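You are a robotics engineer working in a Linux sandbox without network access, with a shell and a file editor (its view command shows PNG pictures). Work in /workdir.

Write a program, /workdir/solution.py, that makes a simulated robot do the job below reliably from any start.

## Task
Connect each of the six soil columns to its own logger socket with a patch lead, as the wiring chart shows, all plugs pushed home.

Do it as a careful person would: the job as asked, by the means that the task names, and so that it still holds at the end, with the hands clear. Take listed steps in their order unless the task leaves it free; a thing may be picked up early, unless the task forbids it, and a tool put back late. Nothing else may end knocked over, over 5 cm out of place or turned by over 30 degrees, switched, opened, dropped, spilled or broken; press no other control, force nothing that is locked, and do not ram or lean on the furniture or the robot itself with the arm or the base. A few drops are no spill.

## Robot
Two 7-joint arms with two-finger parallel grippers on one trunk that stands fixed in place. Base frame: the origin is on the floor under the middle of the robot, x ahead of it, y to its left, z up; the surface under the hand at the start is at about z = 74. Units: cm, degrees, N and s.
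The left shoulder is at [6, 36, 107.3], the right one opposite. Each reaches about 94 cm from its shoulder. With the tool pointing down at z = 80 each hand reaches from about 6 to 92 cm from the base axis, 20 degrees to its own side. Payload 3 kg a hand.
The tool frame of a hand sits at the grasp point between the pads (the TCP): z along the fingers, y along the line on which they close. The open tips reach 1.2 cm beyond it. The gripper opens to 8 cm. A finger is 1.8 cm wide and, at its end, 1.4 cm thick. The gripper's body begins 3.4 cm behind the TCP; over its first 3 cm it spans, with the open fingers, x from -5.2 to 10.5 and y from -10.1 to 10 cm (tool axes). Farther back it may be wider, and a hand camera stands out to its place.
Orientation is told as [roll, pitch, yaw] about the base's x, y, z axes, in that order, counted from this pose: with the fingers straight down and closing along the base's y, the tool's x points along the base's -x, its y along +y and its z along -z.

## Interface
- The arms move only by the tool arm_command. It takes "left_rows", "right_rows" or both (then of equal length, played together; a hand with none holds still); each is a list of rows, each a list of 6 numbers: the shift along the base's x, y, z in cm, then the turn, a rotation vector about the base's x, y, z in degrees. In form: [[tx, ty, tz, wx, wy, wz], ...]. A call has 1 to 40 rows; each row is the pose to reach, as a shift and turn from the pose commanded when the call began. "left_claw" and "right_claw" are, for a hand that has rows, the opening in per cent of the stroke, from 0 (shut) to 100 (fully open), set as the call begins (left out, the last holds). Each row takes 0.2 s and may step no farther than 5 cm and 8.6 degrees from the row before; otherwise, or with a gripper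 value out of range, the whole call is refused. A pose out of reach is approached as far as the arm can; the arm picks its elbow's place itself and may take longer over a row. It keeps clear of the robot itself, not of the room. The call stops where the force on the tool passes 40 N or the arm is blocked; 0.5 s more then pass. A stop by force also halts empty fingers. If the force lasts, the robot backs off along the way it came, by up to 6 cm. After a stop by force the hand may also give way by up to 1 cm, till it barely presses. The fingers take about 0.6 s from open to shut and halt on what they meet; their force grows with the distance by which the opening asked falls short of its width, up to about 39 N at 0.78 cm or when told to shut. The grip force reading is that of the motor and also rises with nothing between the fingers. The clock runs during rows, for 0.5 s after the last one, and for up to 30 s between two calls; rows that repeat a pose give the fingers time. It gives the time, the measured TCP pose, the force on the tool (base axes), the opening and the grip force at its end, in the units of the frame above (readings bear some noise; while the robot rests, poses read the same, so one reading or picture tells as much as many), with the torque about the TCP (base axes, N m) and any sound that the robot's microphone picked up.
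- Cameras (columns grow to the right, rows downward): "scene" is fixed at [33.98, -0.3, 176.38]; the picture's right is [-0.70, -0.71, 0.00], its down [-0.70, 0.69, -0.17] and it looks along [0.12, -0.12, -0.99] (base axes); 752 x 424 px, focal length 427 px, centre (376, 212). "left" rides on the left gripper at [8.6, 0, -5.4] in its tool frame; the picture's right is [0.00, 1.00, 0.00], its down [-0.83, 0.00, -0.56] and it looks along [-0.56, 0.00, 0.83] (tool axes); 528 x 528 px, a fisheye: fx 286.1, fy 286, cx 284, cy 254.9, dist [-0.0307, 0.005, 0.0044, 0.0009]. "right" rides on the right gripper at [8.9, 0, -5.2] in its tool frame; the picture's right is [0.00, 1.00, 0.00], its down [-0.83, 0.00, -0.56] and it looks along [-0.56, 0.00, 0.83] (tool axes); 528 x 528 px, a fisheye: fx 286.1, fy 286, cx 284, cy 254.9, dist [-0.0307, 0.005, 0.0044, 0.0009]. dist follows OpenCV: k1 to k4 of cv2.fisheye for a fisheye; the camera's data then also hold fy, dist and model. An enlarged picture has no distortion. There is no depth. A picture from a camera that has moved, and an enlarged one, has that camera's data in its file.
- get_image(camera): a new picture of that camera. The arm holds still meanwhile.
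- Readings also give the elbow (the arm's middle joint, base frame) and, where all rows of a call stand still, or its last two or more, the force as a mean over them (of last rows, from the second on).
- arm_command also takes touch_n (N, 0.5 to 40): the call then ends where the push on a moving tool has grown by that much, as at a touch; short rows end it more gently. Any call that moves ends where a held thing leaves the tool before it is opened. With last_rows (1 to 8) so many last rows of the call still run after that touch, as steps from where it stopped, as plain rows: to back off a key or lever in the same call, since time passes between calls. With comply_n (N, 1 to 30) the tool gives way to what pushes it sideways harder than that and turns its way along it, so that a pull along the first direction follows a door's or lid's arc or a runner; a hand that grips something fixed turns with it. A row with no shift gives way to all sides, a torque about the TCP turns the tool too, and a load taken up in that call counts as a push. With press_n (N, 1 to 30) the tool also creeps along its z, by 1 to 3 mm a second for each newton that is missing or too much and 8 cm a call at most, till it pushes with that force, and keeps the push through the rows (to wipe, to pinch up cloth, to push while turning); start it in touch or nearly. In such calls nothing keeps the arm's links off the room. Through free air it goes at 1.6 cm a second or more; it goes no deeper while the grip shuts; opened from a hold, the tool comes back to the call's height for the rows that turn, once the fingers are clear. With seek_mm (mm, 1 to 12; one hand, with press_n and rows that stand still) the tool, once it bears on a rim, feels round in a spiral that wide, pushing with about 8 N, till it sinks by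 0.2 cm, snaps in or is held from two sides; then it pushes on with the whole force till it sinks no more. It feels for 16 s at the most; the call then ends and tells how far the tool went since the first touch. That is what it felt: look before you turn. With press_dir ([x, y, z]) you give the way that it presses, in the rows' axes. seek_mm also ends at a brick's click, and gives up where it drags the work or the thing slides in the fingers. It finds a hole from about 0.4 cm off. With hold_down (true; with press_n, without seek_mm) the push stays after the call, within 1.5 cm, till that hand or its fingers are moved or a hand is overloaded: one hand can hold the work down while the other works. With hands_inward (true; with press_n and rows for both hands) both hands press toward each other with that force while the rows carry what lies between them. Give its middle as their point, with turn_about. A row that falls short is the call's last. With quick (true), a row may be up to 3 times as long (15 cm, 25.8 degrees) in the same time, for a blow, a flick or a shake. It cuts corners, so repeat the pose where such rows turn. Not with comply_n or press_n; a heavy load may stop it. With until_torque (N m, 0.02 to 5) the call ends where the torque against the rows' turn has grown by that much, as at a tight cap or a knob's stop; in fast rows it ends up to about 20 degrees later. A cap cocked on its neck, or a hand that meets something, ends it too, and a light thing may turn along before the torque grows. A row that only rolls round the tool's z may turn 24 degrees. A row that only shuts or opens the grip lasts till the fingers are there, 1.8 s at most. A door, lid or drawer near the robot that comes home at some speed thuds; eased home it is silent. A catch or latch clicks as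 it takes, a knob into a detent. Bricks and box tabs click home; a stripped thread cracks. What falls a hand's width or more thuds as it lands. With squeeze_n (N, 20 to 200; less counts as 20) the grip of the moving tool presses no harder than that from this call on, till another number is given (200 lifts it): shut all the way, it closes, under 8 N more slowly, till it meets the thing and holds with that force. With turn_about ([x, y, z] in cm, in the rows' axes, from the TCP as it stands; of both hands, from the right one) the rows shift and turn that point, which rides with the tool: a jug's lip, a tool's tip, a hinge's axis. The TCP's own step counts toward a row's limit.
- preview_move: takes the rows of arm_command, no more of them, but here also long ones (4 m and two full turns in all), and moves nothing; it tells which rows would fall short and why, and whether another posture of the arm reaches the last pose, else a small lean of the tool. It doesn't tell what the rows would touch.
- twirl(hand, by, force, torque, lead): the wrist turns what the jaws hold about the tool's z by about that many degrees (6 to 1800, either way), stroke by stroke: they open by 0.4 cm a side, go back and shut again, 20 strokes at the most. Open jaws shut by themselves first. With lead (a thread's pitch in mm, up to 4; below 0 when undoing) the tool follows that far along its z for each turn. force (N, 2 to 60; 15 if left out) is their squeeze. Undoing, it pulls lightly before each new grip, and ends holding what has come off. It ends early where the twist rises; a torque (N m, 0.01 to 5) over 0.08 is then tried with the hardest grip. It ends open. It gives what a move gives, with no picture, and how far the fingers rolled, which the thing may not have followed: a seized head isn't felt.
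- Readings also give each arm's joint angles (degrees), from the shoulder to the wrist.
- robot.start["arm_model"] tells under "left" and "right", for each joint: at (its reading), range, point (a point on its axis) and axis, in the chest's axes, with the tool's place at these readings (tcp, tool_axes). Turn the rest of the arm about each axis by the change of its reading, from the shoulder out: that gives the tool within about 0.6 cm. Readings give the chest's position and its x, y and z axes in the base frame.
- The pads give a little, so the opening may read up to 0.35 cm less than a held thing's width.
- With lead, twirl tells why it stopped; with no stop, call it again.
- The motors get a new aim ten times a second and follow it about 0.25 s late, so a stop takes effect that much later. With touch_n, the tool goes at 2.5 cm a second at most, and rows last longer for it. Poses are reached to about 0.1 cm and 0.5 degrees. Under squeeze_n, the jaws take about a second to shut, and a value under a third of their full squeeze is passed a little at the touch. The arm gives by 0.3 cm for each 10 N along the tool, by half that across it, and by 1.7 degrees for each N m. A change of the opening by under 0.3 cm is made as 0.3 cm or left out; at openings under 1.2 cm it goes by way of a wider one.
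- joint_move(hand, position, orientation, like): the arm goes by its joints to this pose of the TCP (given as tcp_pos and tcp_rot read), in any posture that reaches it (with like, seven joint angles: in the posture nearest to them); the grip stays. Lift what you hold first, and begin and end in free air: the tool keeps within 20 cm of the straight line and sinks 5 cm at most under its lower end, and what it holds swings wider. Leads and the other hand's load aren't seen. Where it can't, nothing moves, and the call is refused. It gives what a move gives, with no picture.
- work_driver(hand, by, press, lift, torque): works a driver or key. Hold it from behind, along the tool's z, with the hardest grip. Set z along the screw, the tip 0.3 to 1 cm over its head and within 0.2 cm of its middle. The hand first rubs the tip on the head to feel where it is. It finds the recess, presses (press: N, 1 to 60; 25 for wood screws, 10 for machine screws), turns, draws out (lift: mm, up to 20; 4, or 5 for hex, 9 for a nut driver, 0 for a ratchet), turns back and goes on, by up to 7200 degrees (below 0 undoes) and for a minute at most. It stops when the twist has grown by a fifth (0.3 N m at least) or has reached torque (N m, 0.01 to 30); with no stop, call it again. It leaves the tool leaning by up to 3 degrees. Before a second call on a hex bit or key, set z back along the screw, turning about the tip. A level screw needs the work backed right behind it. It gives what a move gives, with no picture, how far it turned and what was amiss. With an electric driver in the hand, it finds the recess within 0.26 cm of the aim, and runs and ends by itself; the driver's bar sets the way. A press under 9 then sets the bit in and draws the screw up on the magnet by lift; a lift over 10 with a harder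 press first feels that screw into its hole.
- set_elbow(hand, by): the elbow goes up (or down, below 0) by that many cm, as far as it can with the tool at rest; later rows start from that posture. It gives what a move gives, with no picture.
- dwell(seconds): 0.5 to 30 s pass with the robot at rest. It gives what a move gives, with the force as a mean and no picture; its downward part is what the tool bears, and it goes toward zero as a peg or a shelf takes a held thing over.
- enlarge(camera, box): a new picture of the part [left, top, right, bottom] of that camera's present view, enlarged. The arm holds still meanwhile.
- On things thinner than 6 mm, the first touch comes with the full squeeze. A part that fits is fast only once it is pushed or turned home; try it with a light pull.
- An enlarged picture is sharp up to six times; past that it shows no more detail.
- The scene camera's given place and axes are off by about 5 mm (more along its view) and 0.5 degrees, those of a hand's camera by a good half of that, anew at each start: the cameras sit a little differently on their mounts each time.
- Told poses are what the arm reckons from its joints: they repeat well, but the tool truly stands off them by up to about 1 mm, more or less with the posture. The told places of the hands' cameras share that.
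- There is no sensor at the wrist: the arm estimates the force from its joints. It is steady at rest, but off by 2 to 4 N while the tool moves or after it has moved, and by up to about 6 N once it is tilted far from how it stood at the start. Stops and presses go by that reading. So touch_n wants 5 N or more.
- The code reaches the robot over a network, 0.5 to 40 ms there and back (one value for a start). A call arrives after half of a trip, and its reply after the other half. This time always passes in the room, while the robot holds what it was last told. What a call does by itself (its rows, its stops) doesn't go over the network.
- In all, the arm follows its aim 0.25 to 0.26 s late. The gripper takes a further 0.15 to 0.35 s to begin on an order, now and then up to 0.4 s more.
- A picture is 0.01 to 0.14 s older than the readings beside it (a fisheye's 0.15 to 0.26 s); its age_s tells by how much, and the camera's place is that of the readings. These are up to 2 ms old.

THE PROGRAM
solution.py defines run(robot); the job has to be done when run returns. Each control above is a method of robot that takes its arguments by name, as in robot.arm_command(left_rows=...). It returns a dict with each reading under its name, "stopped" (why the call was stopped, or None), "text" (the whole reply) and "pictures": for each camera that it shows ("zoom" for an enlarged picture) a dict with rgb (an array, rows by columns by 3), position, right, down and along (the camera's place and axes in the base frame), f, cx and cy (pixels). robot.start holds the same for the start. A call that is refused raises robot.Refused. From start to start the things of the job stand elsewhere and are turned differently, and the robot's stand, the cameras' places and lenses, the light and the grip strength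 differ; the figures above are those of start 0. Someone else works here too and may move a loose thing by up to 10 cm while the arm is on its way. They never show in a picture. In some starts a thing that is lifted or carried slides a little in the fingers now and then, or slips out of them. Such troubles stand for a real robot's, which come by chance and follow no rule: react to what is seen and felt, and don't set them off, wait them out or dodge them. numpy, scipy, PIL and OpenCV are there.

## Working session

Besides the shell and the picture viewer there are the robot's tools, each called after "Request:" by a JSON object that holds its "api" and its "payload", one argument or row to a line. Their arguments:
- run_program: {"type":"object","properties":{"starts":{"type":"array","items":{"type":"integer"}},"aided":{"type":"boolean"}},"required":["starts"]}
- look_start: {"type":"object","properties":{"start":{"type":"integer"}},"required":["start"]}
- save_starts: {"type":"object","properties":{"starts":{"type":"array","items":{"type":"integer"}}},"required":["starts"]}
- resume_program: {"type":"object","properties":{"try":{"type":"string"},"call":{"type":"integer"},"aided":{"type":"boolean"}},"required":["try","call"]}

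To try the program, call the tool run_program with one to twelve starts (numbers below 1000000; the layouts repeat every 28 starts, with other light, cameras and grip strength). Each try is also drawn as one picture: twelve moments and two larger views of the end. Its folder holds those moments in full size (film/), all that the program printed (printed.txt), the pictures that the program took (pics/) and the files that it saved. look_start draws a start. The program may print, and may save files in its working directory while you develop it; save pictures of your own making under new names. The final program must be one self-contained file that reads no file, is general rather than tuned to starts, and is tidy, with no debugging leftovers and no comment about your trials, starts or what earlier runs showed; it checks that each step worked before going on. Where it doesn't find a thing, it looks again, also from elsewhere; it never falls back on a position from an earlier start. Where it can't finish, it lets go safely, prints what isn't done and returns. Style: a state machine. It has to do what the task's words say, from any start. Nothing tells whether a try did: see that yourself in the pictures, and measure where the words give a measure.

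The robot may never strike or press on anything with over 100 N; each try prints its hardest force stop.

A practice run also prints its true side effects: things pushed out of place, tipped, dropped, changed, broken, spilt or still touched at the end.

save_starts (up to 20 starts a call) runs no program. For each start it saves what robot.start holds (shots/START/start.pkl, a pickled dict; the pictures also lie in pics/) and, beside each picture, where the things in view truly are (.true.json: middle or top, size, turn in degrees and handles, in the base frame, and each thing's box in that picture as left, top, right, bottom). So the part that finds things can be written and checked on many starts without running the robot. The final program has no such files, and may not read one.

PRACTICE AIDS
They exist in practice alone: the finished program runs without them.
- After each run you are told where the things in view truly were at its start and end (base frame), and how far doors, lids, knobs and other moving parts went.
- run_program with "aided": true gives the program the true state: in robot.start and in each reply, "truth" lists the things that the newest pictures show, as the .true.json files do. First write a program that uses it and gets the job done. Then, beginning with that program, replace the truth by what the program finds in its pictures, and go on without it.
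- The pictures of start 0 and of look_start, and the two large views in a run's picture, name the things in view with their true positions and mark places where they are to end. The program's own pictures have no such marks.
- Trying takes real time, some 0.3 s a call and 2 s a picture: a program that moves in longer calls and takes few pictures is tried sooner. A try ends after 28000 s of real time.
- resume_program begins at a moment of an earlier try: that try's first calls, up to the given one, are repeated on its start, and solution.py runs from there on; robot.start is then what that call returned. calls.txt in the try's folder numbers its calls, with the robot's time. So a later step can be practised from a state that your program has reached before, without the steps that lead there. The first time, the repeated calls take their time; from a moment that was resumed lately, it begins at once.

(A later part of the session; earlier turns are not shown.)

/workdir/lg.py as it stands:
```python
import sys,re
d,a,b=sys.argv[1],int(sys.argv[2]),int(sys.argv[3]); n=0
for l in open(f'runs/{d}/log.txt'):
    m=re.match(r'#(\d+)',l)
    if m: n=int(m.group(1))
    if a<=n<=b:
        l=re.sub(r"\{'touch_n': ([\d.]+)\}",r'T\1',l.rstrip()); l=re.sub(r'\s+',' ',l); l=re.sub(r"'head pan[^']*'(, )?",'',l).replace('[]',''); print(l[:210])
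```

Request:
{"api": "run_program", "payload": {
  "starts": [90,91,92,93,94,95,96,97,98,99,100,101]
}}

```text
start 90: the program ran to its end; ended at 969 s after 399 calls; force stops 0; side effects: none; picture: runs/020_start90/film.png
truly, at the start (base frame, cm): red patch lead middle [55.5, 15.1, 75.4]; red jack plug middle [49.1, 2.2, 74.6], turned 157.0 degrees; red jack plug middle [52.8, 0.6, 74.6], turned 169.0 degrees; yellow patch lead middle [46.8, -22.6, 74.1]; yellow jack plug middle [50.4, -8.3, 74.6], turned -30.0 degrees; yellow jack plug middle [54.1, -9.8, 74.6], turned -19.0 degrees; green patch lead middle [59.1, 16.2, 74.4]; green jack plug middle [58.5, 2.7, 74.6], turned -87.0 degrees; green jack plug middle [62.2, 0.7, 74.6], turned 103.0 degrees; blue patch lead middle [55.1, -34.9, 74.3]; blue jack plug middle [55.2, -20.0, 74.6], turned 48.0 degrees; blue jack plug middle [60.4, -21.0, 74.6], turned -123.0 degrees; purple patch lead middle [64.9, 17.4, 74.4]; purple jack plug middle [70.0, 3.5, 74.6], turned 68.0 degrees; purple jack plug middle [73.5, 5.4, 74.6], turned 33.0 degrees; orange patch lead middle [59.7, -25.4, 74.3]
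truly, at the end (base frame, cm): red patch lead middle [63.5, 0.6, 76.5]; red jack plug middle [75.9, -12.6, 78.5], turned -90.0 degrees; red jack plug middle [75.9, 11.0, 78.5], turned -90.0 degrees; yellow patch lead middle [62.0, -25.1, 76.1]; yellow jack plug middle [75.9, -16.3, 78.5], turned 159.0 degrees; yellow jack plug middle [75.9, -33.5, 78.5], turned 73.0 degrees; green patch lead middle [62.0, 11.2, 76.1]; green jack plug middle [75.9, 2.2, 78.5], turned -76.0 degrees; green jack plug middle [75.9, 19.5, 78.5], turned 100.0 degrees; blue patch lead middle [62.9, -13.4, 75.6]; blue jack plug middle [75.9, -1.5, 78.5], turned -38.0 degrees; blue jack plug middle [75.9, -25.0, 78.5], turned 51.0 degrees; purple patch lead middle [64.4, 11.6, 75.9]; purple jack plug middle [75.9, -5.1, 78.5], turned -141.0 degrees; purple jack plug middle [75.9, 28.0, 78.5], turned -105.0 degrees; orange patch lead middle [64.4, -25.4, 75.9]
All six columns are connected. {'pick': 12, 'haul': 3, 'push_home': 13, 'reseat': 1, 'recover': 0}

start 91: the program ran to its end; ended at 1312 s after 496 calls; force stops 0; side effects: none; picture: runs/020_start91/film.png
truly, at the start (base frame, cm): red patch lead middle [45.6, 10.9, 74.3]; red jack plug middle [43.1, -3.6, 74.6], turned 79.0 degrees; red jack plug middle [47.1, -3.7, 74.6], turned 72.0 degrees; yellow patch lead middle [44.1, -37.7, 74.3]; yellow jack plug middle [43.8, -23.0, 74.6], turned 108.0 degrees; yellow jack plug middle [47.8, -23.4, 74.6], turned 53.0 degrees; green patch lead middle [58.4, 15.2, 74.3]; green jack plug middle [53.4, 1.3, 74.6], turned 85.0 degrees; green jack plug middle [57.3, 0.5, 74.6], turned 120.0 degrees; blue patch lead middle [57.2, -22.9, 74.3]; blue jack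 plug middle [51.9, -9.3, 74.6], turned -162.0 degrees; blue jack plug middle [55.8, -8.0, 74.6], turned 177.0 degrees; purple patch lead middle [69.0, 17.6, 76.5]; purple jack plug middle [64.0, 4.8, 74.6], turned 61.0 degrees; purple jack plug middle [68.0, 4.1, 74.6], turned 61.0 degrees; orange patch lead middle [59.4, -34.8, 74.3]
truly, at the end (base frame, cm): red patch lead middle [57.0, 11.0, 76.1]; red jack plug middle [70.9, 2.2, 78.5], turned -42.0 degrees; red jack plug middle [70.9, 19.5, 78.5], turned -115.0 degrees; yellow patch lead middle [56.9, -25.5, 76.3]; yellow jack plug middle [70.9, -16.3, 78.5], turned -47.0 degrees; yellow jack plug middle [70.9, -33.5, 78.5], turned 57.0 degrees; green patch lead middle [59.4, 11.2, 76.3]; green jack plug middle [70.9, -5.2, 78.5], turned -74.0 degrees; green jack plug middle [70.9, 28.0, 78.5], turned -167.0 degrees; blue patch lead middle [60.2, -24.6, 76.5]; blue jack plug middle [70.9, -8.9, 78.5], turned -79.0 degrees; blue jack plug middle [70.9, -42.0, 78.5], turned 90.0 degrees; purple patch lead middle [61.6, -2.8, 77.3]; purple jack plug middle [70.9, 11.0, 78.5], turned 112.0 degrees; purple jack plug middle [70.9, -12.6, 78.5], turned 35.0 degrees; orange patch lead middle [57.6, -13.5, 75.8]
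All six columns are connected. {'pick': 15, 'haul': 7, 'push_home': 12, 'reseat': 0, 'recover': 3}

start 92: the program ran to its end; ended at 1085 s after 411 calls; force stops 0; side effects: none; picture: runs/020_start92/film.png
truly, at the start (base frame, cm): red patch lead middle [49.2, 19.6, 74.3]; red jack plug middle [50.5, 4.9, 74.6], turned 94.0 degrees; red jack plug middle [54.4, 5.7, 74.6], turned 90.0 degrees; yellow patch lead middle [50.2, -23.7, 74.3]; yellow jack plug middle [47.8, -9.1, 74.6], turned 117.0 degrees; yellow jack plug middle [51.8, -9.0, 74.6], turned 61.0 degrees; green patch lead middle [62.5, 32.9, 74.3]; green jack plug middle [58.3, 18.7, 74.6], turned 88.0 degrees; green jack plug middle [62.2, 18.1, 74.6], turned 124.0 degrees; blue patch lead middle [63.3, -18.9, 74.3]; blue jack plug middle [57.6, -5.3, 74.6], turned 95.0 degrees; blue jack plug middle [61.5, -4.2, 74.6], turned 108.0 degrees; purple patch lead middle [71.5, 18.5, 74.3]; purple jack plug middle [64.7, 5.4, 74.6], turned 101.0 degrees; purple jack plug middle [68.5, 4.1, 74.6], turned 45.0 degrees; orange patch lead middle [74.8, -16.2, 74.5]
truly, at the end (base frame, cm): red patch lead middle [62.1, 21.2, 75.8]; red jack plug middle [75.9, 12.2, 78.5], turned -49.0 degrees; red jack plug middle [75.9, 29.5, 78.5], turned -98.0 degrees; yellow patch lead middle [62.0, -16.2, 76.6]; yellow jack plug middle [75.9, -6.3, 78.5], turned -118.0 degrees; yellow jack plug middle [75.9, -23.5, 78.5], turned 110.0 degrees; green patch lead middle [64.3, 21.5, 75.9]; green jack plug middle [75.8, 4.8, 78.5], turned -101.0 degrees; green jack plug middle [75.9, 38.0, 78.5], turned 141.0 degrees; blue patch lead middle [62.8, -3.3, 75.9]; blue jack plug middle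 [75.9, 8.5, 78.5], turned -77.0 degrees; blue jack plug middle [75.9, -15.0, 78.5], turned 8.0 degrees; purple patch lead middle [62.7, 9.6, 75.8]; purple jack plug middle [75.9, -2.6, 78.5], turned -110.0 degrees; purple jack plug middle [75.9, 21.0, 78.5], turned 148.0 degrees; orange patch lead middle [64.9, -15.6, 77.1]
All six columns are connected. {'pick': 12, 'haul': 5, 'push_home': 12, 'reseat': 0, 'recover': 0}

start 93: the program ran to its end; ended at 1110 s after 437 calls; force stops 0; side effects: none; picture: runs/020_start93/film.png
truly, at the start (base frame, cm): red patch lead middle [42.2, 11.3, 74.3]; red jack plug middle [41.7, -3.5, 74.6], turned 87.0 degrees; red jack plug middle [45.7, -3.0, 74.6], turned 80.0 degrees; yellow patch lead middle [41.6, -38.8, 74.3]; yellow jack plug middle [38.4, -24.4, 74.6], turned 120.0 degrees; yellow jack plug middle [42.4, -24.0, 74.6], turned 64.0 degrees; green patch lead middle [50.5, 4.6, 74.3]; green jack plug middle [48.3, -10.0, 74.6], turned 96.0 degrees; green jack plug middle [52.3, -10.0, 74.6], turned 132.0 degrees; blue patch lead middle [56.5, -41.9, 74.4]; blue jack plug middle [48.3, -29.1, 74.6], turned -163.0 degrees; blue jack plug middle [53.1, -28.1, 74.6], turned -59.0 degrees; purple patch lead middle [63.1, -1.2, 74.3]; purple jack plug middle [57.6, -14.4, 74.6], turned 81.0 degrees; purple jack plug middle [61.2, -16.0, 74.6], turned 64.0 degrees; orange patch lead middle [54.8, -38.8, 74.3]
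truly, at the end (base frame, cm): red patch lead middle [52.0, 1.0, 76.1]; red jack plug middle [65.9, -7.8, 78.5], turned -60.0 degrees; red jack plug middle [65.9, 9.5, 78.5], turned -162.0 degrees; yellow patch lead middle [52.5, -34.8, 76.9]; yellow jack plug middle [65.9, -26.3, 78.5], turned -124.0 degrees; yellow jack plug middle [65.9, -43.5, 78.5], turned -97.0 degrees; green patch lead middle [54.3, 1.4, 76.0]; green jack plug middle [65.9, -15.1, 78.5], turned -89.0 degrees; green jack plug middle [65.9, 18.0, 78.5], turned 177.0 degrees; blue patch lead middle [52.8, -23.6, 75.8]; blue jack plug middle [65.9, -11.5, 78.5], turned -48.0 degrees; blue jack plug middle [65.9, -35.0, 78.5], turned 74.0 degrees; purple patch lead middle [56.2, -12.5, 76.2]; purple jack plug middle [65.9, -22.6, 78.5], turned -89.0 degrees; purple jack plug middle [65.9, 1.0, 78.5], turned -131.0 degrees; orange patch lead middle [57.6, -35.5, 77.2]
All six columns are connected. {'pick': 12, 'haul': 6, 'push_home': 12, 'reseat': 0, 'recover': 1}

start 94: the program ran to its end; ended at 1109 s after 428 calls; force stops 0; side effects: none; picture: runs/020_start94/film.png
truly, at the start (base frame, cm): red patch lead middle [58.7, 21.9, 74.3]; red jack plug middle [49.5, 10.4, 74.6], turned 44.0 degrees; red jack plug middle [52.9, 8.3, 74.6], turned -25.0 degrees; yellow patch lead middle [46.3, -18.4, 74.1]; yellow jack plug middle [49.4, -4.0, 74.6], turned -106.0 degrees; yellow jack plug middle [53.1, -5.3, 74.6], turned -17.0 degrees; green patch lead middle [54.1, 16.4, 74.6]; green jack plug middle [55.7, 1.8, 74.6], turned -70.0 degrees; green jack plug middle [59.5, 3.0, 74.6], turned 110.0 degrees; blue patch lead middle [57.5, -20.6, 74.3]; blue jack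 plug middle [58.8, -5.9, 74.6], turned 68.0 degrees; blue jack plug middle [62.7, -6.8, 74.6], turned 80.0 degrees; purple patch lead middle [73.7, 20.5, 74.3]; purple jack plug middle [68.4, 7.6, 74.6], turned -9.0 degrees; purple jack plug middle [71.9, 5.6, 74.6], turned 68.0 degrees; orange patch lead middle [74.6, -16.4, 74.3]
truly, at the end (base frame, cm): red patch lead middle [62.0, 15.6, 76.0]; red jack plug middle [75.9, 7.2, 78.5], turned -98.0 degrees; red jack plug middle [75.9, 24.5, 78.5], turned -95.0 degrees; yellow patch lead middle [62.0, -20.1, 76.1]; yellow jack plug middle [75.9, -11.3, 78.5], turned -107.0 degrees; yellow jack plug middle [75.9, -28.5, 78.5], turned 7.0 degrees; green patch lead middle [64.2, 16.5, 76.3]; green jack plug middle [75.9, -0.2, 78.5], turned -93.0 degrees; green jack plug middle [75.9, 33.0, 78.5], turned 151.0 degrees; blue patch lead middle [64.4, -20.4, 75.9]; blue jack plug middle [75.9, -3.9, 78.5], turned -75.0 degrees; blue jack plug middle [75.9, -37.0, 78.5], turned 29.0 degrees; purple patch lead middle [63.5, 2.7, 76.1]; purple jack plug middle [75.9, 16.0, 78.5], turned -110.0 degrees; purple jack plug middle [75.9, -7.6, 78.5], turned 6.0 degrees; orange patch lead middle [63.5, -6.7, 76.1]
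All six columns are connected. {'pick': 12, 'haul': 6, 'push_home': 12, 'reseat': 0, 'recover': 0}

start 95: the program ran to its end; ended at 870 s after 361 calls; force stops 0; side effects: none; picture: runs/020_start95/film.png
truly, at the start (base frame, cm): red patch lead middle [50.5, 26.2, 74.3]; red jack plug middle [51.2, 11.5, 74.6], turned 92.0 degrees; red jack plug middle [55.1, 12.2, 74.6], turned 89.0 degrees; yellow patch lead middle [48.2, -34.9, 74.3]; yellow jack plug middle [49.9, -20.0, 74.6], turned 57.0 degrees; yellow jack plug middle [53.2, -21.5, 74.6], turned -59.0 degrees; green patch lead middle [57.0, 19.7, 74.3]; green jack plug middle [58.5, 5.1, 74.6], turned 2.0 degrees; green jack plug middle [62.4, 6.0, 74.6], turned 30.0 degrees; blue patch lead middle [57.4, -28.2, 74.3]; blue jack plug middle [58.1, -13.7, 74.6], turned 80.0 degrees; blue jack plug middle [63.3, -14.5, 74.6], turned -117.0 degrees; purple patch lead middle [67.4, 18.8, 74.3]; purple jack plug middle [66.7, 4.5, 74.6], turned 31.0 degrees; purple jack plug middle [71.0, 4.2, 74.6], turned 85.0 degrees; orange patch lead middle [62.8, -19.9, 74.3]
truly, at the end (base frame, cm): red patch lead middle [62.0, 16.0, 76.3]; red jack plug middle [75.9, 7.2, 78.5], turned -47.0 degrees; red jack plug middle [75.9, 24.5, 78.5], turned -134.0 degrees; yellow patch lead middle [62.0, -20.1, 76.1]; yellow jack plug middle [75.9, -11.3, 78.5], turned -173.0 degrees; yellow jack plug middle [75.9, -28.5, 78.5], turned -21.0 degrees; green patch lead middle [64.7, 5.7, 76.5]; green jack plug middle [75.9, -7.5, 78.5], turned -97.0 degrees; green jack plug middle [75.9, 16.0, 78.5], turned -171.0 degrees; blue patch lead middle [62.8, -8.3, 75.7]; blue jack plug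 middle [75.9, 3.5, 78.5], turned -49.0 degrees; blue jack plug middle [75.9, -20.0, 78.5], turned 7.0 degrees; purple patch lead middle [65.8, 17.6, 77.3]; purple jack plug middle [75.9, 33.0, 78.5], turned 78.0 degrees; purple jack plug middle [75.9, -0.1, 78.5], turned -113.0 degrees; orange patch lead middle [64.3, -20.7, 76.2]
All six columns are connected. {'pick': 12, 'haul': 2, 'push_home': 12, 'reseat': 0, 'recover': 0}

start 96: the program ran to its end; ended at 1099 s after 437 calls; force stops 0; side effects: none; picture: runs/020_start96/film.png
truly, at the start (base frame, cm): red patch lead middle [53.5, 16.2, 74.3]; red jack plug middle [51.4, 1.6, 74.6], turned 88.0 degrees; red jack plug middle [55.4, 1.6, 74.6], turned 85.0 degrees; yellow patch lead middle [45.5, -33.1, 74.3]; yellow jack plug middle [45.3, -18.3, 74.6], turned 108.0 degrees; yellow jack plug middle [49.3, -18.8, 74.6], turned 52.0 degrees; green patch lead middle [54.5, 4.2, 74.3]; green jack plug middle [50.7, -10.3, 74.6], turned 149.0 degrees; green jack plug middle [54.6, -9.4, 74.6], turned 60.0 degrees; blue patch lead middle [55.2, -41.2, 74.4]; blue jack plug middle [53.0, -25.9, 74.6], turned 89.0 degrees; blue jack plug middle [56.6, -27.4, 74.8], turned -3.0 degrees; purple patch lead middle [67.9, 14.7, 74.3]; purple jack plug middle [63.8, 1.0, 74.6], turned 88.0 degrees; purple jack plug middle [67.6, -0.3, 74.6], turned 71.0 degrees; orange patch lead middle [59.9, -28.7, 74.3]
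truly, at the end (base frame, cm): red patch lead middle [57.1, 5.6, 76.0]; red jack plug middle [70.9, -2.8, 78.5], turned -61.0 degrees; red jack plug middle [70.9, 14.5, 78.5], turned 110.0 degrees; yellow patch lead middle [57.0, -30.1, 76.3]; yellow jack plug middle [70.9, -21.3, 78.5], turned 179.0 degrees; yellow jack plug middle [70.9, -38.5, 78.5], turned 80.0 degrees; green patch lead middle [61.9, 6.0, 76.6]; green jack plug middle [70.9, -10.1, 78.5], turned 68.0 degrees; green jack plug middle [70.9, 23.0, 78.5], turned -81.0 degrees; blue patch lead middle [65.4, -25.9, 77.8]; blue jack plug middle [70.9, -6.5, 78.5], turned -89.0 degrees; blue jack plug middle [70.9, -30.0, 78.5], turned 73.0 degrees; purple patch lead middle [59.5, -6.8, 76.3]; purple jack plug middle [70.9, -17.6, 78.5], turned -79.0 degrees; purple jack plug middle [70.9, 6.0, 78.5], turned 120.0 degrees; orange patch lead middle [61.1, -29.6, 76.4]
All six columns are connected. {'pick': 12, 'haul': 4, 'push_home': 13, 'reseat': 1, 'recover': 0}

start 97: the program ran to its end; ended at 1032 s after 412 calls; force stops 0; side effects: none; picture: runs/020_start97/film.png
truly, at the start (base frame, cm): red patch lead middle [40.7, 25.0, 74.3]; red jack plug middle [42.0, 10.4, 74.6], turned 94.0 degrees; red jack plug middle [45.9, 11.3, 74.6], turned 137.0 degrees; yellow patch lead middle [44.9, -29.2, 74.3]; yellow jack plug middle [42.3, -14.7, 74.6], turned 117.0 degrees; yellow jack plug middle [46.3, -14.5, 74.6], turned 62.0 degrees; green patch lead middle [48.4, 15.3, 74.3]; green jack plug middle [44.9, 0.9, 74.6], turned 54.0 degrees; green jack plug middle [48.7, 2.1, 74.6], turned -166.0 degrees; blue patch lead middle [50.5, -20.9, 74.3]; blue jack plug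 middle [47.0, -6.6, 74.6], turned 87.0 degrees; blue jack plug middle [51.0, -6.1, 74.6], turned 99.0 degrees; purple patch lead middle [63.1, 26.5, 74.3]; purple jack plug middle [60.0, 12.0, 74.6], turned 117.0 degrees; purple jack plug middle [64.0, 11.7, 74.6], turned 61.0 degrees; orange patch lead middle [62.3, -30.0, 74.3]
truly, at the end (base frame, cm): red patch lead middle [52.0, 16.0, 76.1]; red jack plug middle [65.9, 7.2, 78.5], turned -73.0 degrees; red jack plug middle [65.9, 24.5, 78.5], turned -120.0 degrees; yellow patch lead middle [51.9, -20.2, 76.4]; yellow jack plug middle [65.9, -11.3, 78.5], turned -158.0 degrees; yellow jack plug middle [65.9, -28.5, 78.5], turned 61.0 degrees; green patch lead middle [61.2, 11.9, 77.6]; green jack plug middle [65.9, -7.5, 78.5], turned -117.0 degrees; green jack plug middle [65.9, 16.0, 78.5], turned 142.0 degrees; blue patch lead middle [53.0, -8.1, 76.2]; blue jack plug middle [65.9, 3.5, 78.5], turned -62.0 degrees; blue jack plug middle [65.9, -20.0, 78.5], turned -27.0 degrees; purple patch lead middle [57.0, 16.0, 76.1]; purple jack plug middle [65.9, -0.2, 78.5], turned -111.0 degrees; purple jack plug middle [65.9, 33.0, 78.5], turned 90.0 degrees; orange patch lead middle [55.0, -19.8, 76.8]
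All six columns are connected. {'pick': 13, 'haul': 4, 'push_home': 12, 'reseat': 0, 'recover': 1}

start 98: the program ran to its end; ended at 1187 s after 467 calls; force stops 1, the hardest at 40 N; side effects: none; picture: runs/020_start98/film.png
truly, at the start (base frame, cm): red patch lead middle [48.5, 19.4, 74.2]; red jack plug middle [51.2, 4.9, 74.6], turned -176.0 degrees; red jack plug middle [55.0, 6.2, 74.6], turned 172.0 degrees; yellow patch lead middle [47.9, -25.4, 74.2]; yellow jack plug middle [49.2, -10.7, 74.6], turned 5.0 degrees; yellow jack plug middle [53.1, -11.6, 74.6], turned 6.0 degrees; green patch lead middle [59.4, 10.1, 74.3]; green jack plug middle [59.0, -4.8, 74.6], turned 34.0 degrees; green jack plug middle [62.9, -4.0, 74.6], turned -14.0 degrees; blue patch lead middle [63.8, -31.1, 74.3]; blue jack plug middle [57.6, -17.7, 74.6], turned 96.0 degrees; blue jack plug middle [61.4, -16.5, 74.6], turned 113.0 degrees; purple patch lead middle [65.1, 13.9, 74.3]; purple jack plug middle [69.2, -0.6, 74.6], turned 89.0 degrees; purple jack plug middle [72.3, 1.6, 74.6], turned -3.0 degrees; orange patch lead middle [73.1, -41.0, 74.5]
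truly, at the end (base frame, cm): red patch lead middle [62.2, 7.4, 76.1]; red jack plug middle [75.9, -2.8, 78.5], turned -57.0 degrees; red jack plug middle [75.9, 14.5, 78.5], turned -121.0 degrees; yellow patch lead middle [62.0, -30.1, 76.1]; yellow jack plug middle [75.8, -21.3, 78.5], turned -177.0 degrees; yellow jack plug middle [75.9, -38.5, 78.5], turned -32.0 degrees; green patch lead middle [64.8, 8.3, 77.0]; green jack plug middle [75.9, -10.2, 78.5], turned 97.0 degrees; green jack plug middle [75.9, 23.0, 78.5], turned -90.0 degrees; blue patch lead middle [64.3, -30.2, 76.2]; blue jack plug middle [75.9, -13.9, 78.5], turned -150.0 degrees; blue jack plug middle [75.9, -47.0, 78.5], turned 61.0 degrees; purple patch lead middle [63.0, -4.8, 76.5]; purple jack plug middle [75.9, -17.6, 78.5], turned -90.0 degrees; purple jack plug middle [75.9, 6.0, 78.5], turned -156.0 degrees; orange patch lead middle [62.6, -18.8, 75.7]
All six columns are connected. {'pick': 13, 'haul': 9, 'push_home': 12, 'reseat': 0, 'recover': 4}

start 99: the program ran to its end; ended at 955 s after 387 calls; force stops 0; side effects: none; picture: runs/020_start99/film.png
truly, at the start (base frame, cm): red patch lead middle [48.3, 8.6, 74.3]; red jack plug middle [46.0, -6.4, 74.6], turned 137.0 degrees; red jack plug middle [49.8, -5.5, 74.6], turned -139.0 degrees; yellow patch lead middle [52.0, -45.9, 74.3]; yellow jack plug middle [51.3, -31.2, 74.6], turned 110.0 degrees; yellow jack plug middle [55.3, -31.5, 74.6], turned 54.0 degrees; green patch lead middle [53.5, 10.9, 74.3]; green jack plug middle [54.9, -3.3, 74.6], turned -97.0 degrees; green jack plug middle [58.1, -3.5, 74.6], turned 108.0 degrees; blue patch lead middle [44.9, -28.9, 74.2]; blue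 jack plug middle [51.4, -15.7, 74.6], turned -22.0 degrees; blue jack plug middle [54.7, -17.9, 74.6], turned -14.0 degrees; purple patch lead middle [64.5, 2.3, 74.3]; purple jack plug middle [62.1, -12.3, 74.6], turned 119.0 degrees; purple jack plug middle [66.1, -12.4, 74.6], turned 63.0 degrees; orange patch lead middle [64.4, -47.6, 74.3]
truly, at the end (base frame, cm): red patch lead middle [57.0, 1.1, 76.1]; red jack plug middle [70.9, -7.8, 78.5], turned -95.0 degrees; red jack plug middle [70.9, 9.5, 78.5], turned -115.0 degrees; yellow patch lead middle [57.7, -23.4, 75.9]; yellow jack plug middle [70.9, -11.5, 78.5], turned -12.0 degrees; yellow jack plug middle [70.9, -35.0, 78.5], turned 25.0 degrees; green patch lead middle [57.8, -10.0, 75.8]; green jack plug middle [70.8, -22.5, 78.5], turned -110.0 degrees; green jack plug middle [70.9, 1.0, 78.5], turned -127.0 degrees; blue patch lead middle [57.0, -35.5, 76.2]; blue jack plug middle [70.9, -26.3, 78.5], turned 174.0 degrees; blue jack plug middle [70.9, -43.5, 78.5], turned 48.0 degrees; purple patch lead middle [60.9, 1.4, 76.9]; purple jack plug middle [70.9, 18.0, 78.5], turned -129.0 degrees; purple jack plug middle [70.9, -15.2, 78.5], turned -102.0 degrees; orange patch lead middle [59.4, -35.5, 76.2]
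All six columns are connected. {'pick': 12, 'haul': 3, 'push_home': 12, 'reseat': 0, 'recover': 0}

start 100: the program ran to its end; ended at 1047 s after 404 calls; force stops 0; side effects: none; picture: runs/020_start100/film.png
truly, at the start (base frame, cm): red patch lead middle [46.1, 2.6, 74.3]; red jack plug middle [43.5, -11.9, 74.6], turned 79.0 degrees; red jack plug middle [47.5, -12.1, 74.6], turned 72.0 degrees; yellow patch lead middle [47.9, -37.6, 74.4]; yellow jack plug middle [43.5, -23.4, 74.6], turned -48.0 degrees; yellow jack plug middle [46.4, -23.3, 74.6], turned -75.0 degrees; green patch lead middle [56.9, 11.5, 74.3]; green jack plug middle [55.9, -3.2, 74.6], turned 101.0 degrees; green jack plug middle [59.8, -3.0, 74.6], turned 146.0 degrees; blue patch lead middle [49.2, -34.7, 74.3]; blue jack plug middle [51.9, -20.3, 74.6], turned 17.0 degrees; blue jack plug middle [55.6, -21.5, 74.6], turned 10.0 degrees; purple patch lead middle [62.8, -1.3, 74.3]; purple jack plug middle [56.4, -14.6, 74.6], turned 77.0 degrees; purple jack plug middle [60.2, -15.8, 74.6], turned 63.0 degrees; orange patch lead middle [61.5, -36.8, 74.3]
truly, at the end (base frame, cm): red patch lead middle [57.0, 1.0, 76.1]; red jack plug middle [70.9, -7.8, 78.5], turned -51.0 degrees; red jack plug middle [70.9, 9.5, 78.5], turned -128.0 degrees; yellow patch lead middle [59.4, -35.4, 76.1]; yellow jack plug middle [70.9, -18.9, 78.5], turned -69.0 degrees; yellow jack plug middle [70.9, -52.0, 78.5], turned 70.0 degrees; green patch lead middle [59.4, 1.4, 75.9]; green jack plug middle [70.9, -15.2, 78.5], turned -97.0 degrees; green jack plug middle [70.9, 18.0, 78.5], turned -152.0 degrees; blue patch lead middle [57.0, -35.2, 76.0]; blue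 jack plug middle [70.9, -26.3, 78.5], turned -118.0 degrees; blue jack plug middle [70.9, -43.5, 78.5], turned 58.0 degrees; purple patch lead middle [61.0, -10.1, 76.6]; purple jack plug middle [70.9, -22.6, 78.5], turned -56.0 degrees; purple jack plug middle [70.9, 1.0, 78.5], turned -112.0 degrees; orange patch lead middle [57.8, -23.8, 75.7]
All six columns are connected. {'pick': 12, 'haul': 4, 'push_home': 12, 'reseat': 0, 'recover': 0}

start 101: the program ran to its end; ended at 1157 s after 447 calls; force stops 0; side effects: none; picture: runs/020_start101/film.png
truly, at the start (base frame, cm): red patch lead middle [41.3, 6.0, 74.3]; red jack plug middle [41.1, -8.8, 74.6], turned 100.0 degrees; red jack plug middle [45.1, -8.2, 74.6], turned -106.0 degrees; yellow patch lead middle [44.7, -46.2, 74.3]; yellow jack plug middle [38.6, -32.7, 74.6], turned 121.0 degrees; yellow jack plug middle [42.5, -31.6, 74.6], turned 170.0 degrees; green patch lead middle [45.2, -1.1, 74.3]; green jack plug middle [45.9, -15.9, 74.6], turned 78.0 degrees; green jack plug middle [49.9, -15.1, 74.6], turned -21.0 degrees; blue patch lead middle [41.8, -39.3, 74.6]; blue jack plug middle [47.5, -25.9, 74.6], turned -122.0 degrees; blue jack plug middle [50.9, -27.9, 74.6], turned 60.0 degrees; purple patch lead middle [54.7, -2.5, 74.3]; purple jack plug middle [60.5, -16.1, 74.6], turned 139.0 degrees; purple jack plug middle [63.9, -14.1, 74.6], turned 106.0 degrees; orange patch lead middle [55.3, -42.6, 74.3]
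truly, at the end (base frame, cm): red patch lead middle [52.0, 1.0, 76.1]; red jack plug middle [65.9, -7.8, 78.5], turned -64.0 degrees; red jack plug middle [65.9, 9.5, 78.5], turned -142.0 degrees; yellow patch lead middle [52.0, -35.2, 76.0]; yellow jack plug middle [65.9, -26.3, 78.5], turned 109.0 degrees; yellow jack plug middle [65.9, -43.5, 78.5], turned 57.0 degrees; green patch lead middle [55.7, 1.4, 76.5]; green jack plug middle [65.9, -15.1, 78.5], turned -90.0 degrees; green jack plug middle [65.9, 18.0, 78.5], turned -45.0 degrees; blue patch lead middle [52.5, -23.0, 76.3]; blue jack plug middle [65.9, -11.5, 78.5], turned 86.0 degrees; blue jack plug middle [65.9, -35.0, 78.5], turned 52.0 degrees; purple patch lead middle [55.4, -10.8, 75.7]; purple jack plug middle [65.9, 1.0, 78.5], turned 112.0 degrees; purple jack plug middle [65.9, -22.5, 78.5], turned -94.0 degrees; orange patch lead middle [55.7, -35.6, 76.9]
All six columns are connected. {'pick': 13, 'haul': 5, 'push_home': 12, 'reseat': 0, 'recover': 1}
```

```bash
cd /workdir && cp -r src src_run020 && python3 t39.py 020 | tail -22 | cut -c1-200; python3 st.py 020_start91 020_start98; python3 st.py 020_start93 020_start97 020_start101 | grep -E "##|!!"
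```

```text
016 139 no snap in seek 15 then snapped 12
017 132 no snap in seek 14 then snapped 14
018 144 no snap in seek 21 then snapped 19
019 142 no snap in seek 19 then snapped 2
020 144 no snap in seek 5 then snapped 4
along  snap 0.11 0.14 no 0.09 0.15 | rate by bin [(-0.4, 0.16), (-0.11, 0.11), (0.02, 0.13), (0.08, 0.12), (0.13, 0.07), (0.21, 0.08), (0.35, 0.13)]
rise   snap 0.02 0.17 no -0.03 0.18 | rate by bin [(-0.68, 0.1), (-0.29, 0.18), (-0.16, 0.14), (0.04, 0.09), (0.1, 0.03), (0.14, 0.02), (0.2, 0.23)]
pitch  snap 1.0 1.07 no -0.33 1.83 | rate by bin [(-3.92, 0.59), (-1.3, 0.2), (0.17, 0.08), (0.7, 0.03), (1.1, 0.09), (1.53, 0.02), (2.71, 0.05)]
dtilt  snap -1.79 0.99 no -1.83 1.09 | rate by bin [(-9.0, 0.14), (-3.4, 0.21), (-2.2, 0.08), (-1.8, 0.06), (-1.4, 0.03), (-1.1, 0.11), (-0.7, 0.34)]
yaw    snap 0.03 0.27 no -0.05 0.72 | rate by bin [(-2.08, 0.36), (-0.42, 0.12), (-0.19, 0.06), (-0.05, 0.05), (0.11, 0.09), (0.24, 0.1), (0.51, 0.28)]
dy     snap -0.02 0.07 no -0.02 0.08 | rate by bin [(-0.29, 0.17), (-0.14, 0.11), (-0.08, 0.09), (-0.04, 0.1), (0.0, 0.07), (0.04, 0.15), (0.1, 0.14)]
dz     snap 0.1 0.07 no 0.1 0.11 | rate by bin [(-0.23, 0.23), (-0.03, 0.12), (0.04, 0.09), (0.08, 0.05), (0.12, 0.09), (0.16, 0.14), (0.22, 0.17)]
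dx     snap 2.45 0.17 no 2.08 0.22 | rate by bin [(1.64, 0.86), (2.07, 0.27), (2.26, 0.04), (2.38, 0.03), (2.47, 0.01), (2.57, 0.02), (2.71, 0.03)]
yrel   snap -19.86 15.86 no -19.82 18.07 | rate by bin [(-51.24, 0.14), (-44.6, 0.14), (-35.01, 0.09), (-24.56, 0.07), (-16.03, 0.11), (-5.94, 0.1), (7.56, 0.17)]
('020_start101', '#345', False, True) [  0.28   0.09   1.23  -2.9    0.82  -0.24   0.23   1.99 -17.11   7.  ]
('020_start90', '#285', False, False) [  0.27  -0.27   0.32  -2.7    0.08  -0.05   0.17   2.12 -41.18   7.  ]
('020_start93', '#148', False, True) [ 1.500e-01  1.000e-01  3.700e-01 -1.700e+00 -1.690e+00  5.000e-02
  2.200e-01  1.850e+00 -5.118e+01  7.000e+00]
('020_start96', '#203', False, True) [ -0.03   0.05   1.09  -1.2   -0.28   0.05   0.06   2.71 -21.59   7.  ]
('020_start98', '#126', False, True) [ 0.02  0.04  1.7  -2.3   2.08 -0.18  0.13  1.93 11.04  5.  ]
##### 020_start91

@33 haul or9 [65,-21,56°] [68,-23,61°]  r L27 h0.2
@48 pick or9 (-14,-11,83°,.63) ff ok
@70 pick or1 (-24,-11,87°,.72) f ok
@95 haul bl11 [56,-14,68°] [53,-13,-105°] fC r L24 h1.2
@116 haul bl11 [55,-25,121°] C r L16 h0.2
@133 haul bl11 [55,-9,87°] [53,-9,93°] CC r L18 h1.8
@148 pick bl11 (-20,-6,108°,.60) ff ok
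@172 pick bl3 (-24,-12,97°,.50) f ok
@195 haul ye10 [51,-21,69°] [43,-23,71°] ff r L26 h0.3
@210 pick ye10 (-21,-23,121°,.74) ff ok
@233 pick ye5 (-26,-29,116°,.70) f ok
@255 haul pu8 [64,5,-90°] [68,4,-98°]  l L24 h1.8
@272 pick pu8 (-23,-5,-103°,.81) ff !!278 the fingers closed to 1.48 cm, not on the purple plug alone
@286 pick pu8 (-24,-1,-106°,.71) ff ok
@310 pick pu4 (-22,-5,-103°,.78) f !!316 the fingers closed to 0.0 cm, not on the purple plug alone
@323 pick pu4 (-24,-6,-135°,.75) f !!330 the fingers closed to 1.45 cm, not on the purple plug alone
@336 haul pu4 [48,-13,-134°] f r L11 h0.2
@353 pick pu4 (-24,12,179°,.69) f ok
@379 pick gr6 (-15,8,-100°,.71) ff ok
@403 pick gr2 (-15,27,-85°,.71) f ok
@425 pick re7 (-25,3,-79°,.81) ff ok
@448 pick re0 (-29,5,-91°,.79) f ok
##### 020_start98

@33 haul or9 [73,-27,102°] [69,-27,104°]  r L28 FORCE34 !!34 the orange cable is out of the right hand's reach
@38 haul or9 [69,-28,104°] [73,-27,102°]  r L29 h0.5
@53 pick or9 (-20,-19,119°,.82) ff ok
@75 pick or1 (-24,-23,116°,.82) f ok
@98 haul bl11 [58,-18,105°] [62,-17,107°] ff r L27 h0.5
@113 pick bl11 (-13,-22,76°,.56) ff ok
@138 pick bl3 (-24,-22,75°,.72) f ok
@161 pick ye10 (-24,-0,78°,.82) ff ok
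@183 pick ye5 (-28,1,89°,.77) f ok
@206 haul pu8 [72,2,-64°] [69,-0,-69°]  l L25 h0.2 !!214 the fingers met something on the way down
@220 haul pu8 [69,-0,-69°] [72,2,-60°]  l L23 h0.2
@236 pick pu8 (-18,-4,-87°,.83) ff ok
@260 pick pu4 (-22,8,13°,.77) f ok
@282 pick gr6 (-13,11,15°,.73) Cf !!287 the fingers met something on the way down
@293 haul gr6 [66,-4,14°] [64,-1,17°] ff r L5
@293 pick gr6 (-13,11,17°,.73) ff ok
@320 haul gr2 [65,-9,-14°] C r L10 h0.2 !!328 the fingers met something on the way down
@340 haul gr2 [65,-10,-14°] C l L23 h2.2
@356 pick gr2 (-17,20,-82°,.82) f ok
@380 haul re7 [56,3,-79°] [56,-0,-62°] fC l L24 h0.2
@396 pick re7 (-20,19,-98°,.73) ff ok
@418 pick re0 (-25,17,-107°,.82) f ok
##### 020_start93
@336 haul ye10 [43,-21,120°] [41,-33,94°] ff r L27 h1.2 !!344 the fingers closed to 0.0 cm, not on the yellow cable alone
##### 020_start97
@270 pick or3 (-14,-1,99°,.48) f !!279 the right hand did not get to [59.5 -3.9 83.5]
##### 020_start101
@273 pick or11 (-14,-22,103°,.82) ff !!285 the right hand did not get to [ 62.5 -52.   79.4]
```

View /workdir/runs/020_start98/film.png

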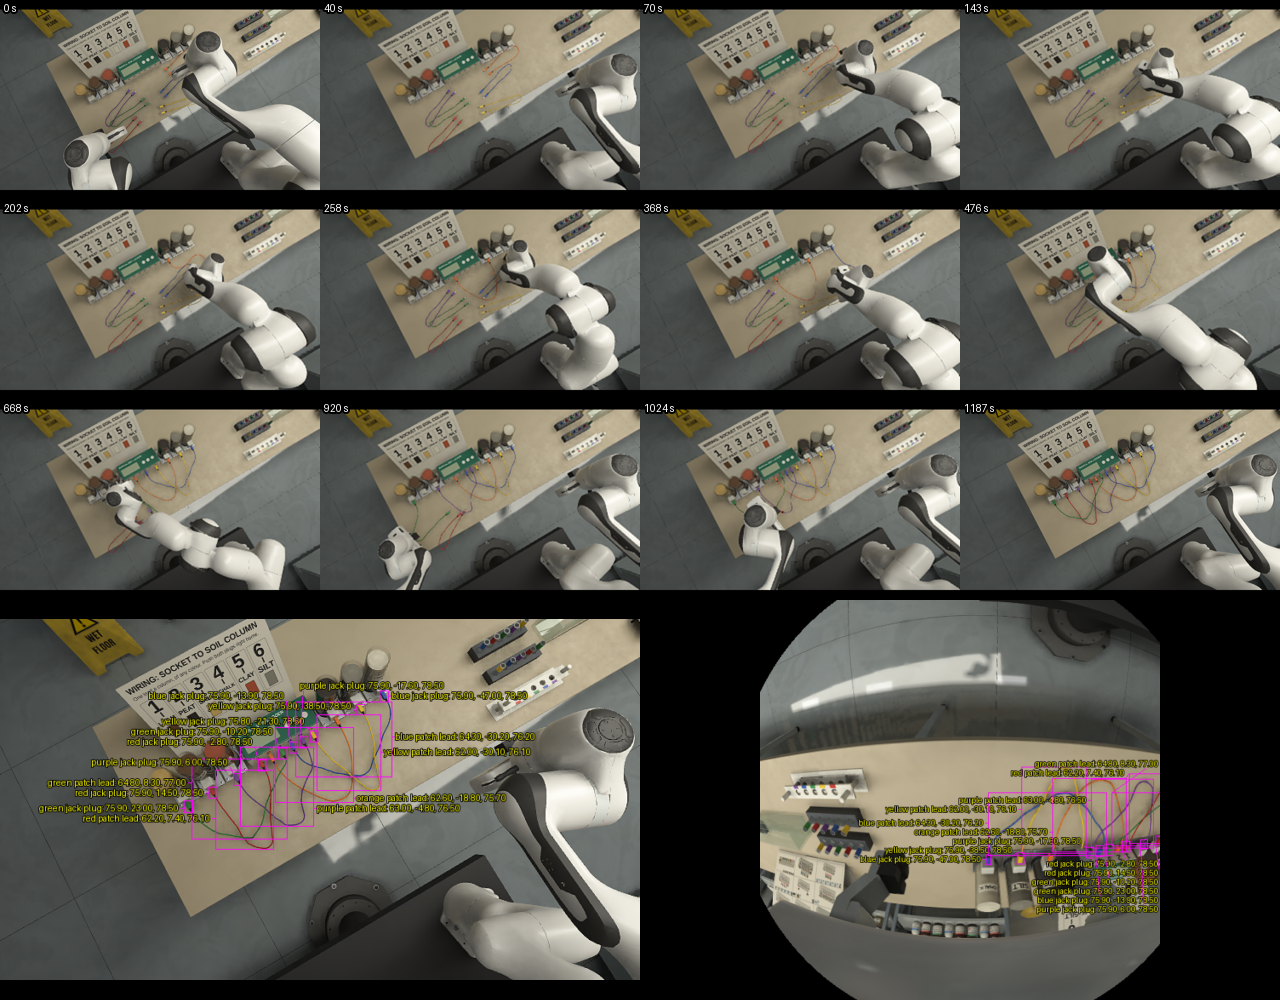

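```bash
cd /workdir && python3 lg.py 020_start98 32 48; grep -n "^#34 " runs/020_start98/log.txt | cut -c1-600; grep -E "^ *3[3-5]" runs/020_start98/calls.txt | head -5 | cut -c1-600
```

```text
#32 t61 r retire<overview<survey n3 -> [ 63. -28.77 100.06] y-0.4 t-15.1 F [-1.2 -0.2 0. ] gap 8.0
#33 pic r overview<survey
 loose_plugs (([72.77, -26.6, 74.6], 102.00, 0.73, 0.00), ([68.87, -27.41, 74.6], 104.00, 0.71, 0.00))
== haul orange socket 9 plug None
 is_hemmed_in True
 choose_cable_grip (right, ([75.28, -51.89, 75.32], 1.52, 10.00), 1.40, ([75.28, -51.89, 74.6], 1.52, 27.50), 100.15, True)
 choose_laying (([56.08, -30.02, 104.0], 21.46, 10.00), ([69.11, -52.52, 76.72], 21.46, 10.00))
#34 t65 r locate_cable<haul n12 gap>1.4 -> [ 75.23 -47.36 85.65] y1.8 t10.5 F [-0.8 0.6 1.3] gap 1.39 stopped in row 11 (right hand): the force on the tool passed its limit
!! SETBACK the orange cable is out of the right hand's reach
PRINT Setback: the orange cable is out of the right hand's reach
== recover orange socket 9 plug None
#35 t70 r slacken<recover n5 T10.0 -> [ 64.12 -46.31 85.62] y1.7 t10.1 F [ 0.5 -0.7 0.9] gap 1.39
#36 pic r snagged_finger<let_go<recover
 snagged_finger 0
== survey orange socket 9 plug None
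#37 t73 r retire<overview<survey n9 -> [ 63.06 -35.76 100.05] y0.0 t-15.0 F [-0.7 -0.8 -0.3] gap 1.39
#38 pic r overview<survey
 loose_plugs (([68.77, -27.51, 74.6], 104.00, 0.77, 0.00), ([72.67, -26.6, 74.6], 102.00, 0.74, 0.00))
== haul orange socket 9 plug None
 is_hemmed_in True
 choose_cable_grip (right, ([73.26, -51.46, 75.18], -1.43, 0.00), 2.06, ([73.26, -51.46, 74.6], -21.43, 29.30), 95.93, True)
 choose_laying (([56.08, -30.02, 104.0], 22.72, 0.00), ([69.11, -52.52, 76.58], 22.72, 0.00))
#39 t77 r locate_cable<haul n12 gap>2.1 -> [ 71.61 -55.63 83.12] y-1.5 t-0.1 F [0.6 0.6 0.2] gap 2.09
#40 pic r close_map<locate_cable<haul
#41 t80 r locate_cable<haul n10 gap>2.1 -> [ 73.29 -51.45 83.17] y-1.1 t-0.0 F [-0.2 -0.1 1.4] gap 2.09
#42 pic r close_map<locate_cable<haul
 locate_cable [73.31, -51.51, 74.5]
#43 t81 r grasp<haul n4 -> [ 73.31 -51.47 78.23] y-1.6 t-0.1 F [-1.3 -0.9 0.4] gap 2.09
#44 t83 r grasp<haul n8 T7.0 -> [ 73.34 -51.51 75.62] y-1.6 t0.1 F [ 0.6 -0.4 0.8] gap 2.09
#45 t85 r grasp<haul n7 T7.0 -> [ 73.29 -51.58 75.24] y-1.1 t0.3 F [ 0.7 -0.4 1.6] gap 2.09
#46 t87 r set_gap<grasp<haul n6 gap>0.0 -> [ 73.3 -51.59 75.24] y-1.1 t-0.1 F [ 1.1 -0.4 1. ] gap 0.29
#47 t111 r haul n18 T10.0 -> [ 56.03 -29.93 103.96] y22.5 t0.1 F [-0.2 0. 0. ] gap 0.29
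#48 t127 r haul n12 T10.0 -> [ 69.08 -52.58 76.56] y23.0 t-0.1 F [-0.6 1. 1.6] gap 0.29
51:#34 t65 r locate_cable<haul n12  gap>1.4 -> [ 75.23 -47.36  85.65] y1.8 t10.5 F [-0.8  0.6  1.3] gap 1.39 stopped in row 11 (right hand): the force on the tool passed its limit   
33 61.2 s get_image
34 65.1 s arm_command
35 70.5 s arm_command
330 854.0 s arm_command
331 858.8 s arm_command
```

```bash
cd /workdir && grep -h "passed its limit" runs/01[6789]*/log.txt runs/020*/log.txt | grep -v push_home | cut -c1-220; echo; python3 lg.py 020_start96 199 215; python3 lg.py 020_start101 280 290
```

```text
#293 t724 r draw_out<pick n3 {'touch_n': 10.0}  -> [ 55.19 -33.14  76.13] y84.8 t21.8 F [-1.8 -1.1  5.9] gap 1.08 stopped in row 1 (right hand): the force on the tool passed its limit    
#188 t477 r grasp<haul n9 {'touch_n': 7.0}  -> [ 54.29 -49.07  75.24] y-17.3 t0.1 F [ 0.3 -0.2  0. ] gap 1.4 stopped in row 9 (right hand): the force on the tool passed its limit    
#109 t262 r grasp<haul n9 {'touch_n': 7.0}  -> [ 49.71 -38.12  75.28] y-21.7 t-0.1 F [ 0.7 -0.5  1.6] gap 1.4 stopped in row 9 (right hand): the force on the tool passed its limit    
#93 t228 r grasp<haul n8 {'touch_n': 7.0}  -> [ 54.83 -38.9   75.27] y7.2 t-0.0 F [-2.8  1.   6.3] gap 1.39 stopped in row 8 (right hand): the force on the tool passed its limit    
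#256 t697 r grasp<haul n8 {'touch_n': 7.0}  -> [ 41.06 -37.23  75.22] y-2.0 t-0.1 F [0.  0.8 0.7] gap 1.41 stopped in row 8 (right hand): the force on the tool passed its limit    
#291 t763 r grasp<haul n9 {'touch_n': 7.0}  -> [ 58.64 -40.15  75.27] y-9.4 t-0.3 F [-0.4  0.7 -0.8] gap 1.42 stopped in row 9 (right hand): the force on the tool passed its limit    
#299 t779 l grasp<haul n9 {'touch_n': 7.0}  -> [45.53 32.54 75.25] y7.0 t-0.1 F [-1.   0.4  0.7] gap 1.39 stopped in row 9 (left hand): the force on the tool passed its limit a   
#386 t1019 r set_gap<grasp<haul n6  gap>0.0 -> [ 48.89 -27.58  75.27] y67.1 t-0.0 F [0.8 0.8 0.3] gap 0.24 stopped in row 1 (right hand): the force on the tool passed its limit    
#34 t65 r locate_cable<haul n12  gap>1.4 -> [ 75.23 -47.36  85.65] y1.8 t10.5 F [-0.8  0.6  1.3] gap 1.39 stopped in row 11 (right hand): the force on the tool passed its limit   

#199 t549 l carry n20 T10.0 -> [64.5 14.54 83.49] y-0.8 t21.9 F [-2.3 0.7 -0.7] gap 1.09
== insert red socket 7 plug ([-16.0, 17.2, 0.6], -106.00, 0.90)
#200 t551 l insert n5 T10.0 -> [66.08 14.51 79.54] y0.5 t22.2 F [ 0.3 0.6 -0.9] gap 1.09
#201 pic l insert
 fit_plug ([-0.03, 0.05, 1.09], 0.73)
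#202 t553 l insert n4 T10.0 -> [67.74 14.41 79.52] y-0.1 t21.7 F [-0.3 -0.2 -3.1] gap 1.09
#203 t558 l insert n5 {'press_n': 29.0, 'press_dir': [0.9999978159571028, -0.0020899954603614663, 0.0], 'seek_mm': 6} -> [70.45 14.46 79.58] y-0.4 t20.5 F [-1.2 -0.7 -3.9] gap 1.09 stopped in row 5 (left hand):
== push_home red socket 7 plug ([-16.0, 17.2, 0.6], -106.00, 0.90)
#204 t560 l push_home n8 -> [70.45 14.46 79.58] y-0.4 t20.3 F [-25.8 3.5 1.6] gap 1.09
#205 t562 l push_home n8 -> [70.45 14.46 79.58] y-0.4 t20.2 F [-25.6 3.4 1.6] gap 1.09
#206 t564 l push_home n8 -> [70.46 14.46 79.58] y-0.5 t20.1 F [-29.5 3. 2.3] gap 1.09
#207 t567 l push_home n8 -> [70.46 14.46 79.58] y-0.5 t20.0 F [-32.9 4. 3. ] gap 1.09
#208 t569 l push_home n8 -> [70.46 14.46 79.58] y-0.5 t19.9 F [-35.8 5.1 3.6] gap 1.09
#209 t571 l push_home n8 -> [70.47 14.45 79.58] y-0.4 t19.8 F [-35.7 5.2 3.6] gap 1.09
#210 t572 l push_home n3 -> [70.61 14.47 79.56] y-0.4 t20.4 F [-0.6 0.5 -3.6] gap 1.09 ['heard: snap'] SNAP
== release red socket 7 plug ([-16.0, 17.2, 0.6], -106.00, 0.90)
#211 t574 l set_gap<let_go<release n6 gap>2.3 -> [70.61 14.47 79.56] y-0.4 t20.4 F [-0.1 0.8 -3. ] gap 2.3
#212 t578 l hover<let_go<release n4 T10.0 -> [70.55 14.49 86.4 ] y-0.4 t20.4 F [-0.9 0.5 -2.2] gap 2.3
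#213 pic l snagged_finger<let_go<release
 snagged_finger 0
#214 t580 l shortfall<inspect<release n8 -> [67.04 14.5 92. ] y-0.1 t0.1 F [ 1.5 0.9 -1.4] gap 2.3
#215 pic l shortfall<inspect<release
 shortfall 0.23
== reseat red socket 7 plug ([-16.0, 17.2, 0.6], -106.00, 0.90)
#280 t738 r hover<pick n4 T10.0 -> [ 53.16 -39.74 79.88] y102.8 t22.0 F [ 0.5 -1. 0.4] gap 1.12 
#281 pic r snagged_finger<pick
 snagged_finger 0
== carry orange socket 11 plug ([-14.0, -22.0, 0.6], 103.00, 0.82)
#282 t748 r carry n19 T10.0 -> [ 59.44 -52.02 83.5 ] y0.2 t21.8 F [ 1.7 -0.3 -0.4] gap 1.12 
== insert orange socket 11 plug ([-14.0, -22.0, 0.6], 103.00, 0.82)
#283 t750 r insert n5 T10.0 -> [ 60.99 -51.92 79.57] y0.0 t22.3 F [ 2.7 -0.5 0.4] gap 1.12 
#284 pic r insert
 fit_plug ([0.14, 0.13, 0.58], 0.71)
#285 t752 r insert n4 T10.0 -> [ 61.57 -51.88 79.48] y-0.2 t22.4 F [ 2.3 -0.6 1.1] gap 1.12 ['right hand out of reach, approached as far as the arm can: row 2 (row 2: joint 3 at its end (1 is at the shoulder); 
!! SETBACK the right hand did not get to [ 62.5 -52. 79.4]
PRINT Setback: the right hand did not get to [ 62.5 -52. 79.4]
== recover orange socket 11 plug ([-14.0, -22.0, 0.6], 103.00, 0.82)
#286 t756 r come_down<let_go<recover n4 T10.0 -> [ 54.02 -51.85 79.45] y-0.0 t22.3 F [ 1.9 -0.4 -1.1] gap 1.12 
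#287 t758 r hover<come_down<let_go n3 T10.0 -> [ 53.98 -51.81 76.79] y-0.5 t22.3 F [ 0.7 -0.5 0.4] gap 1.12 
#288 t760 r set_gap<let_go<recover n6 gap>8.0 -> [ 53.98 -51.82 76.79] y-0.5 t22.3 F [ 0.7 -0.5 0.5] gap 7.99 
#289 t765 r hover<let_go<recover n5 T10.0 -> [ 53.97 -51.81 86.45] y-0.5 t22.3 F [ 2. -1.2 0.2] gap 7.99 
#290 pic r snagged_finger<let_go<recover
 snagged_finger 0
== survey orange socket 11 plug ([-14.0, -22.0, 0.6], 103.00, 0.82)
```

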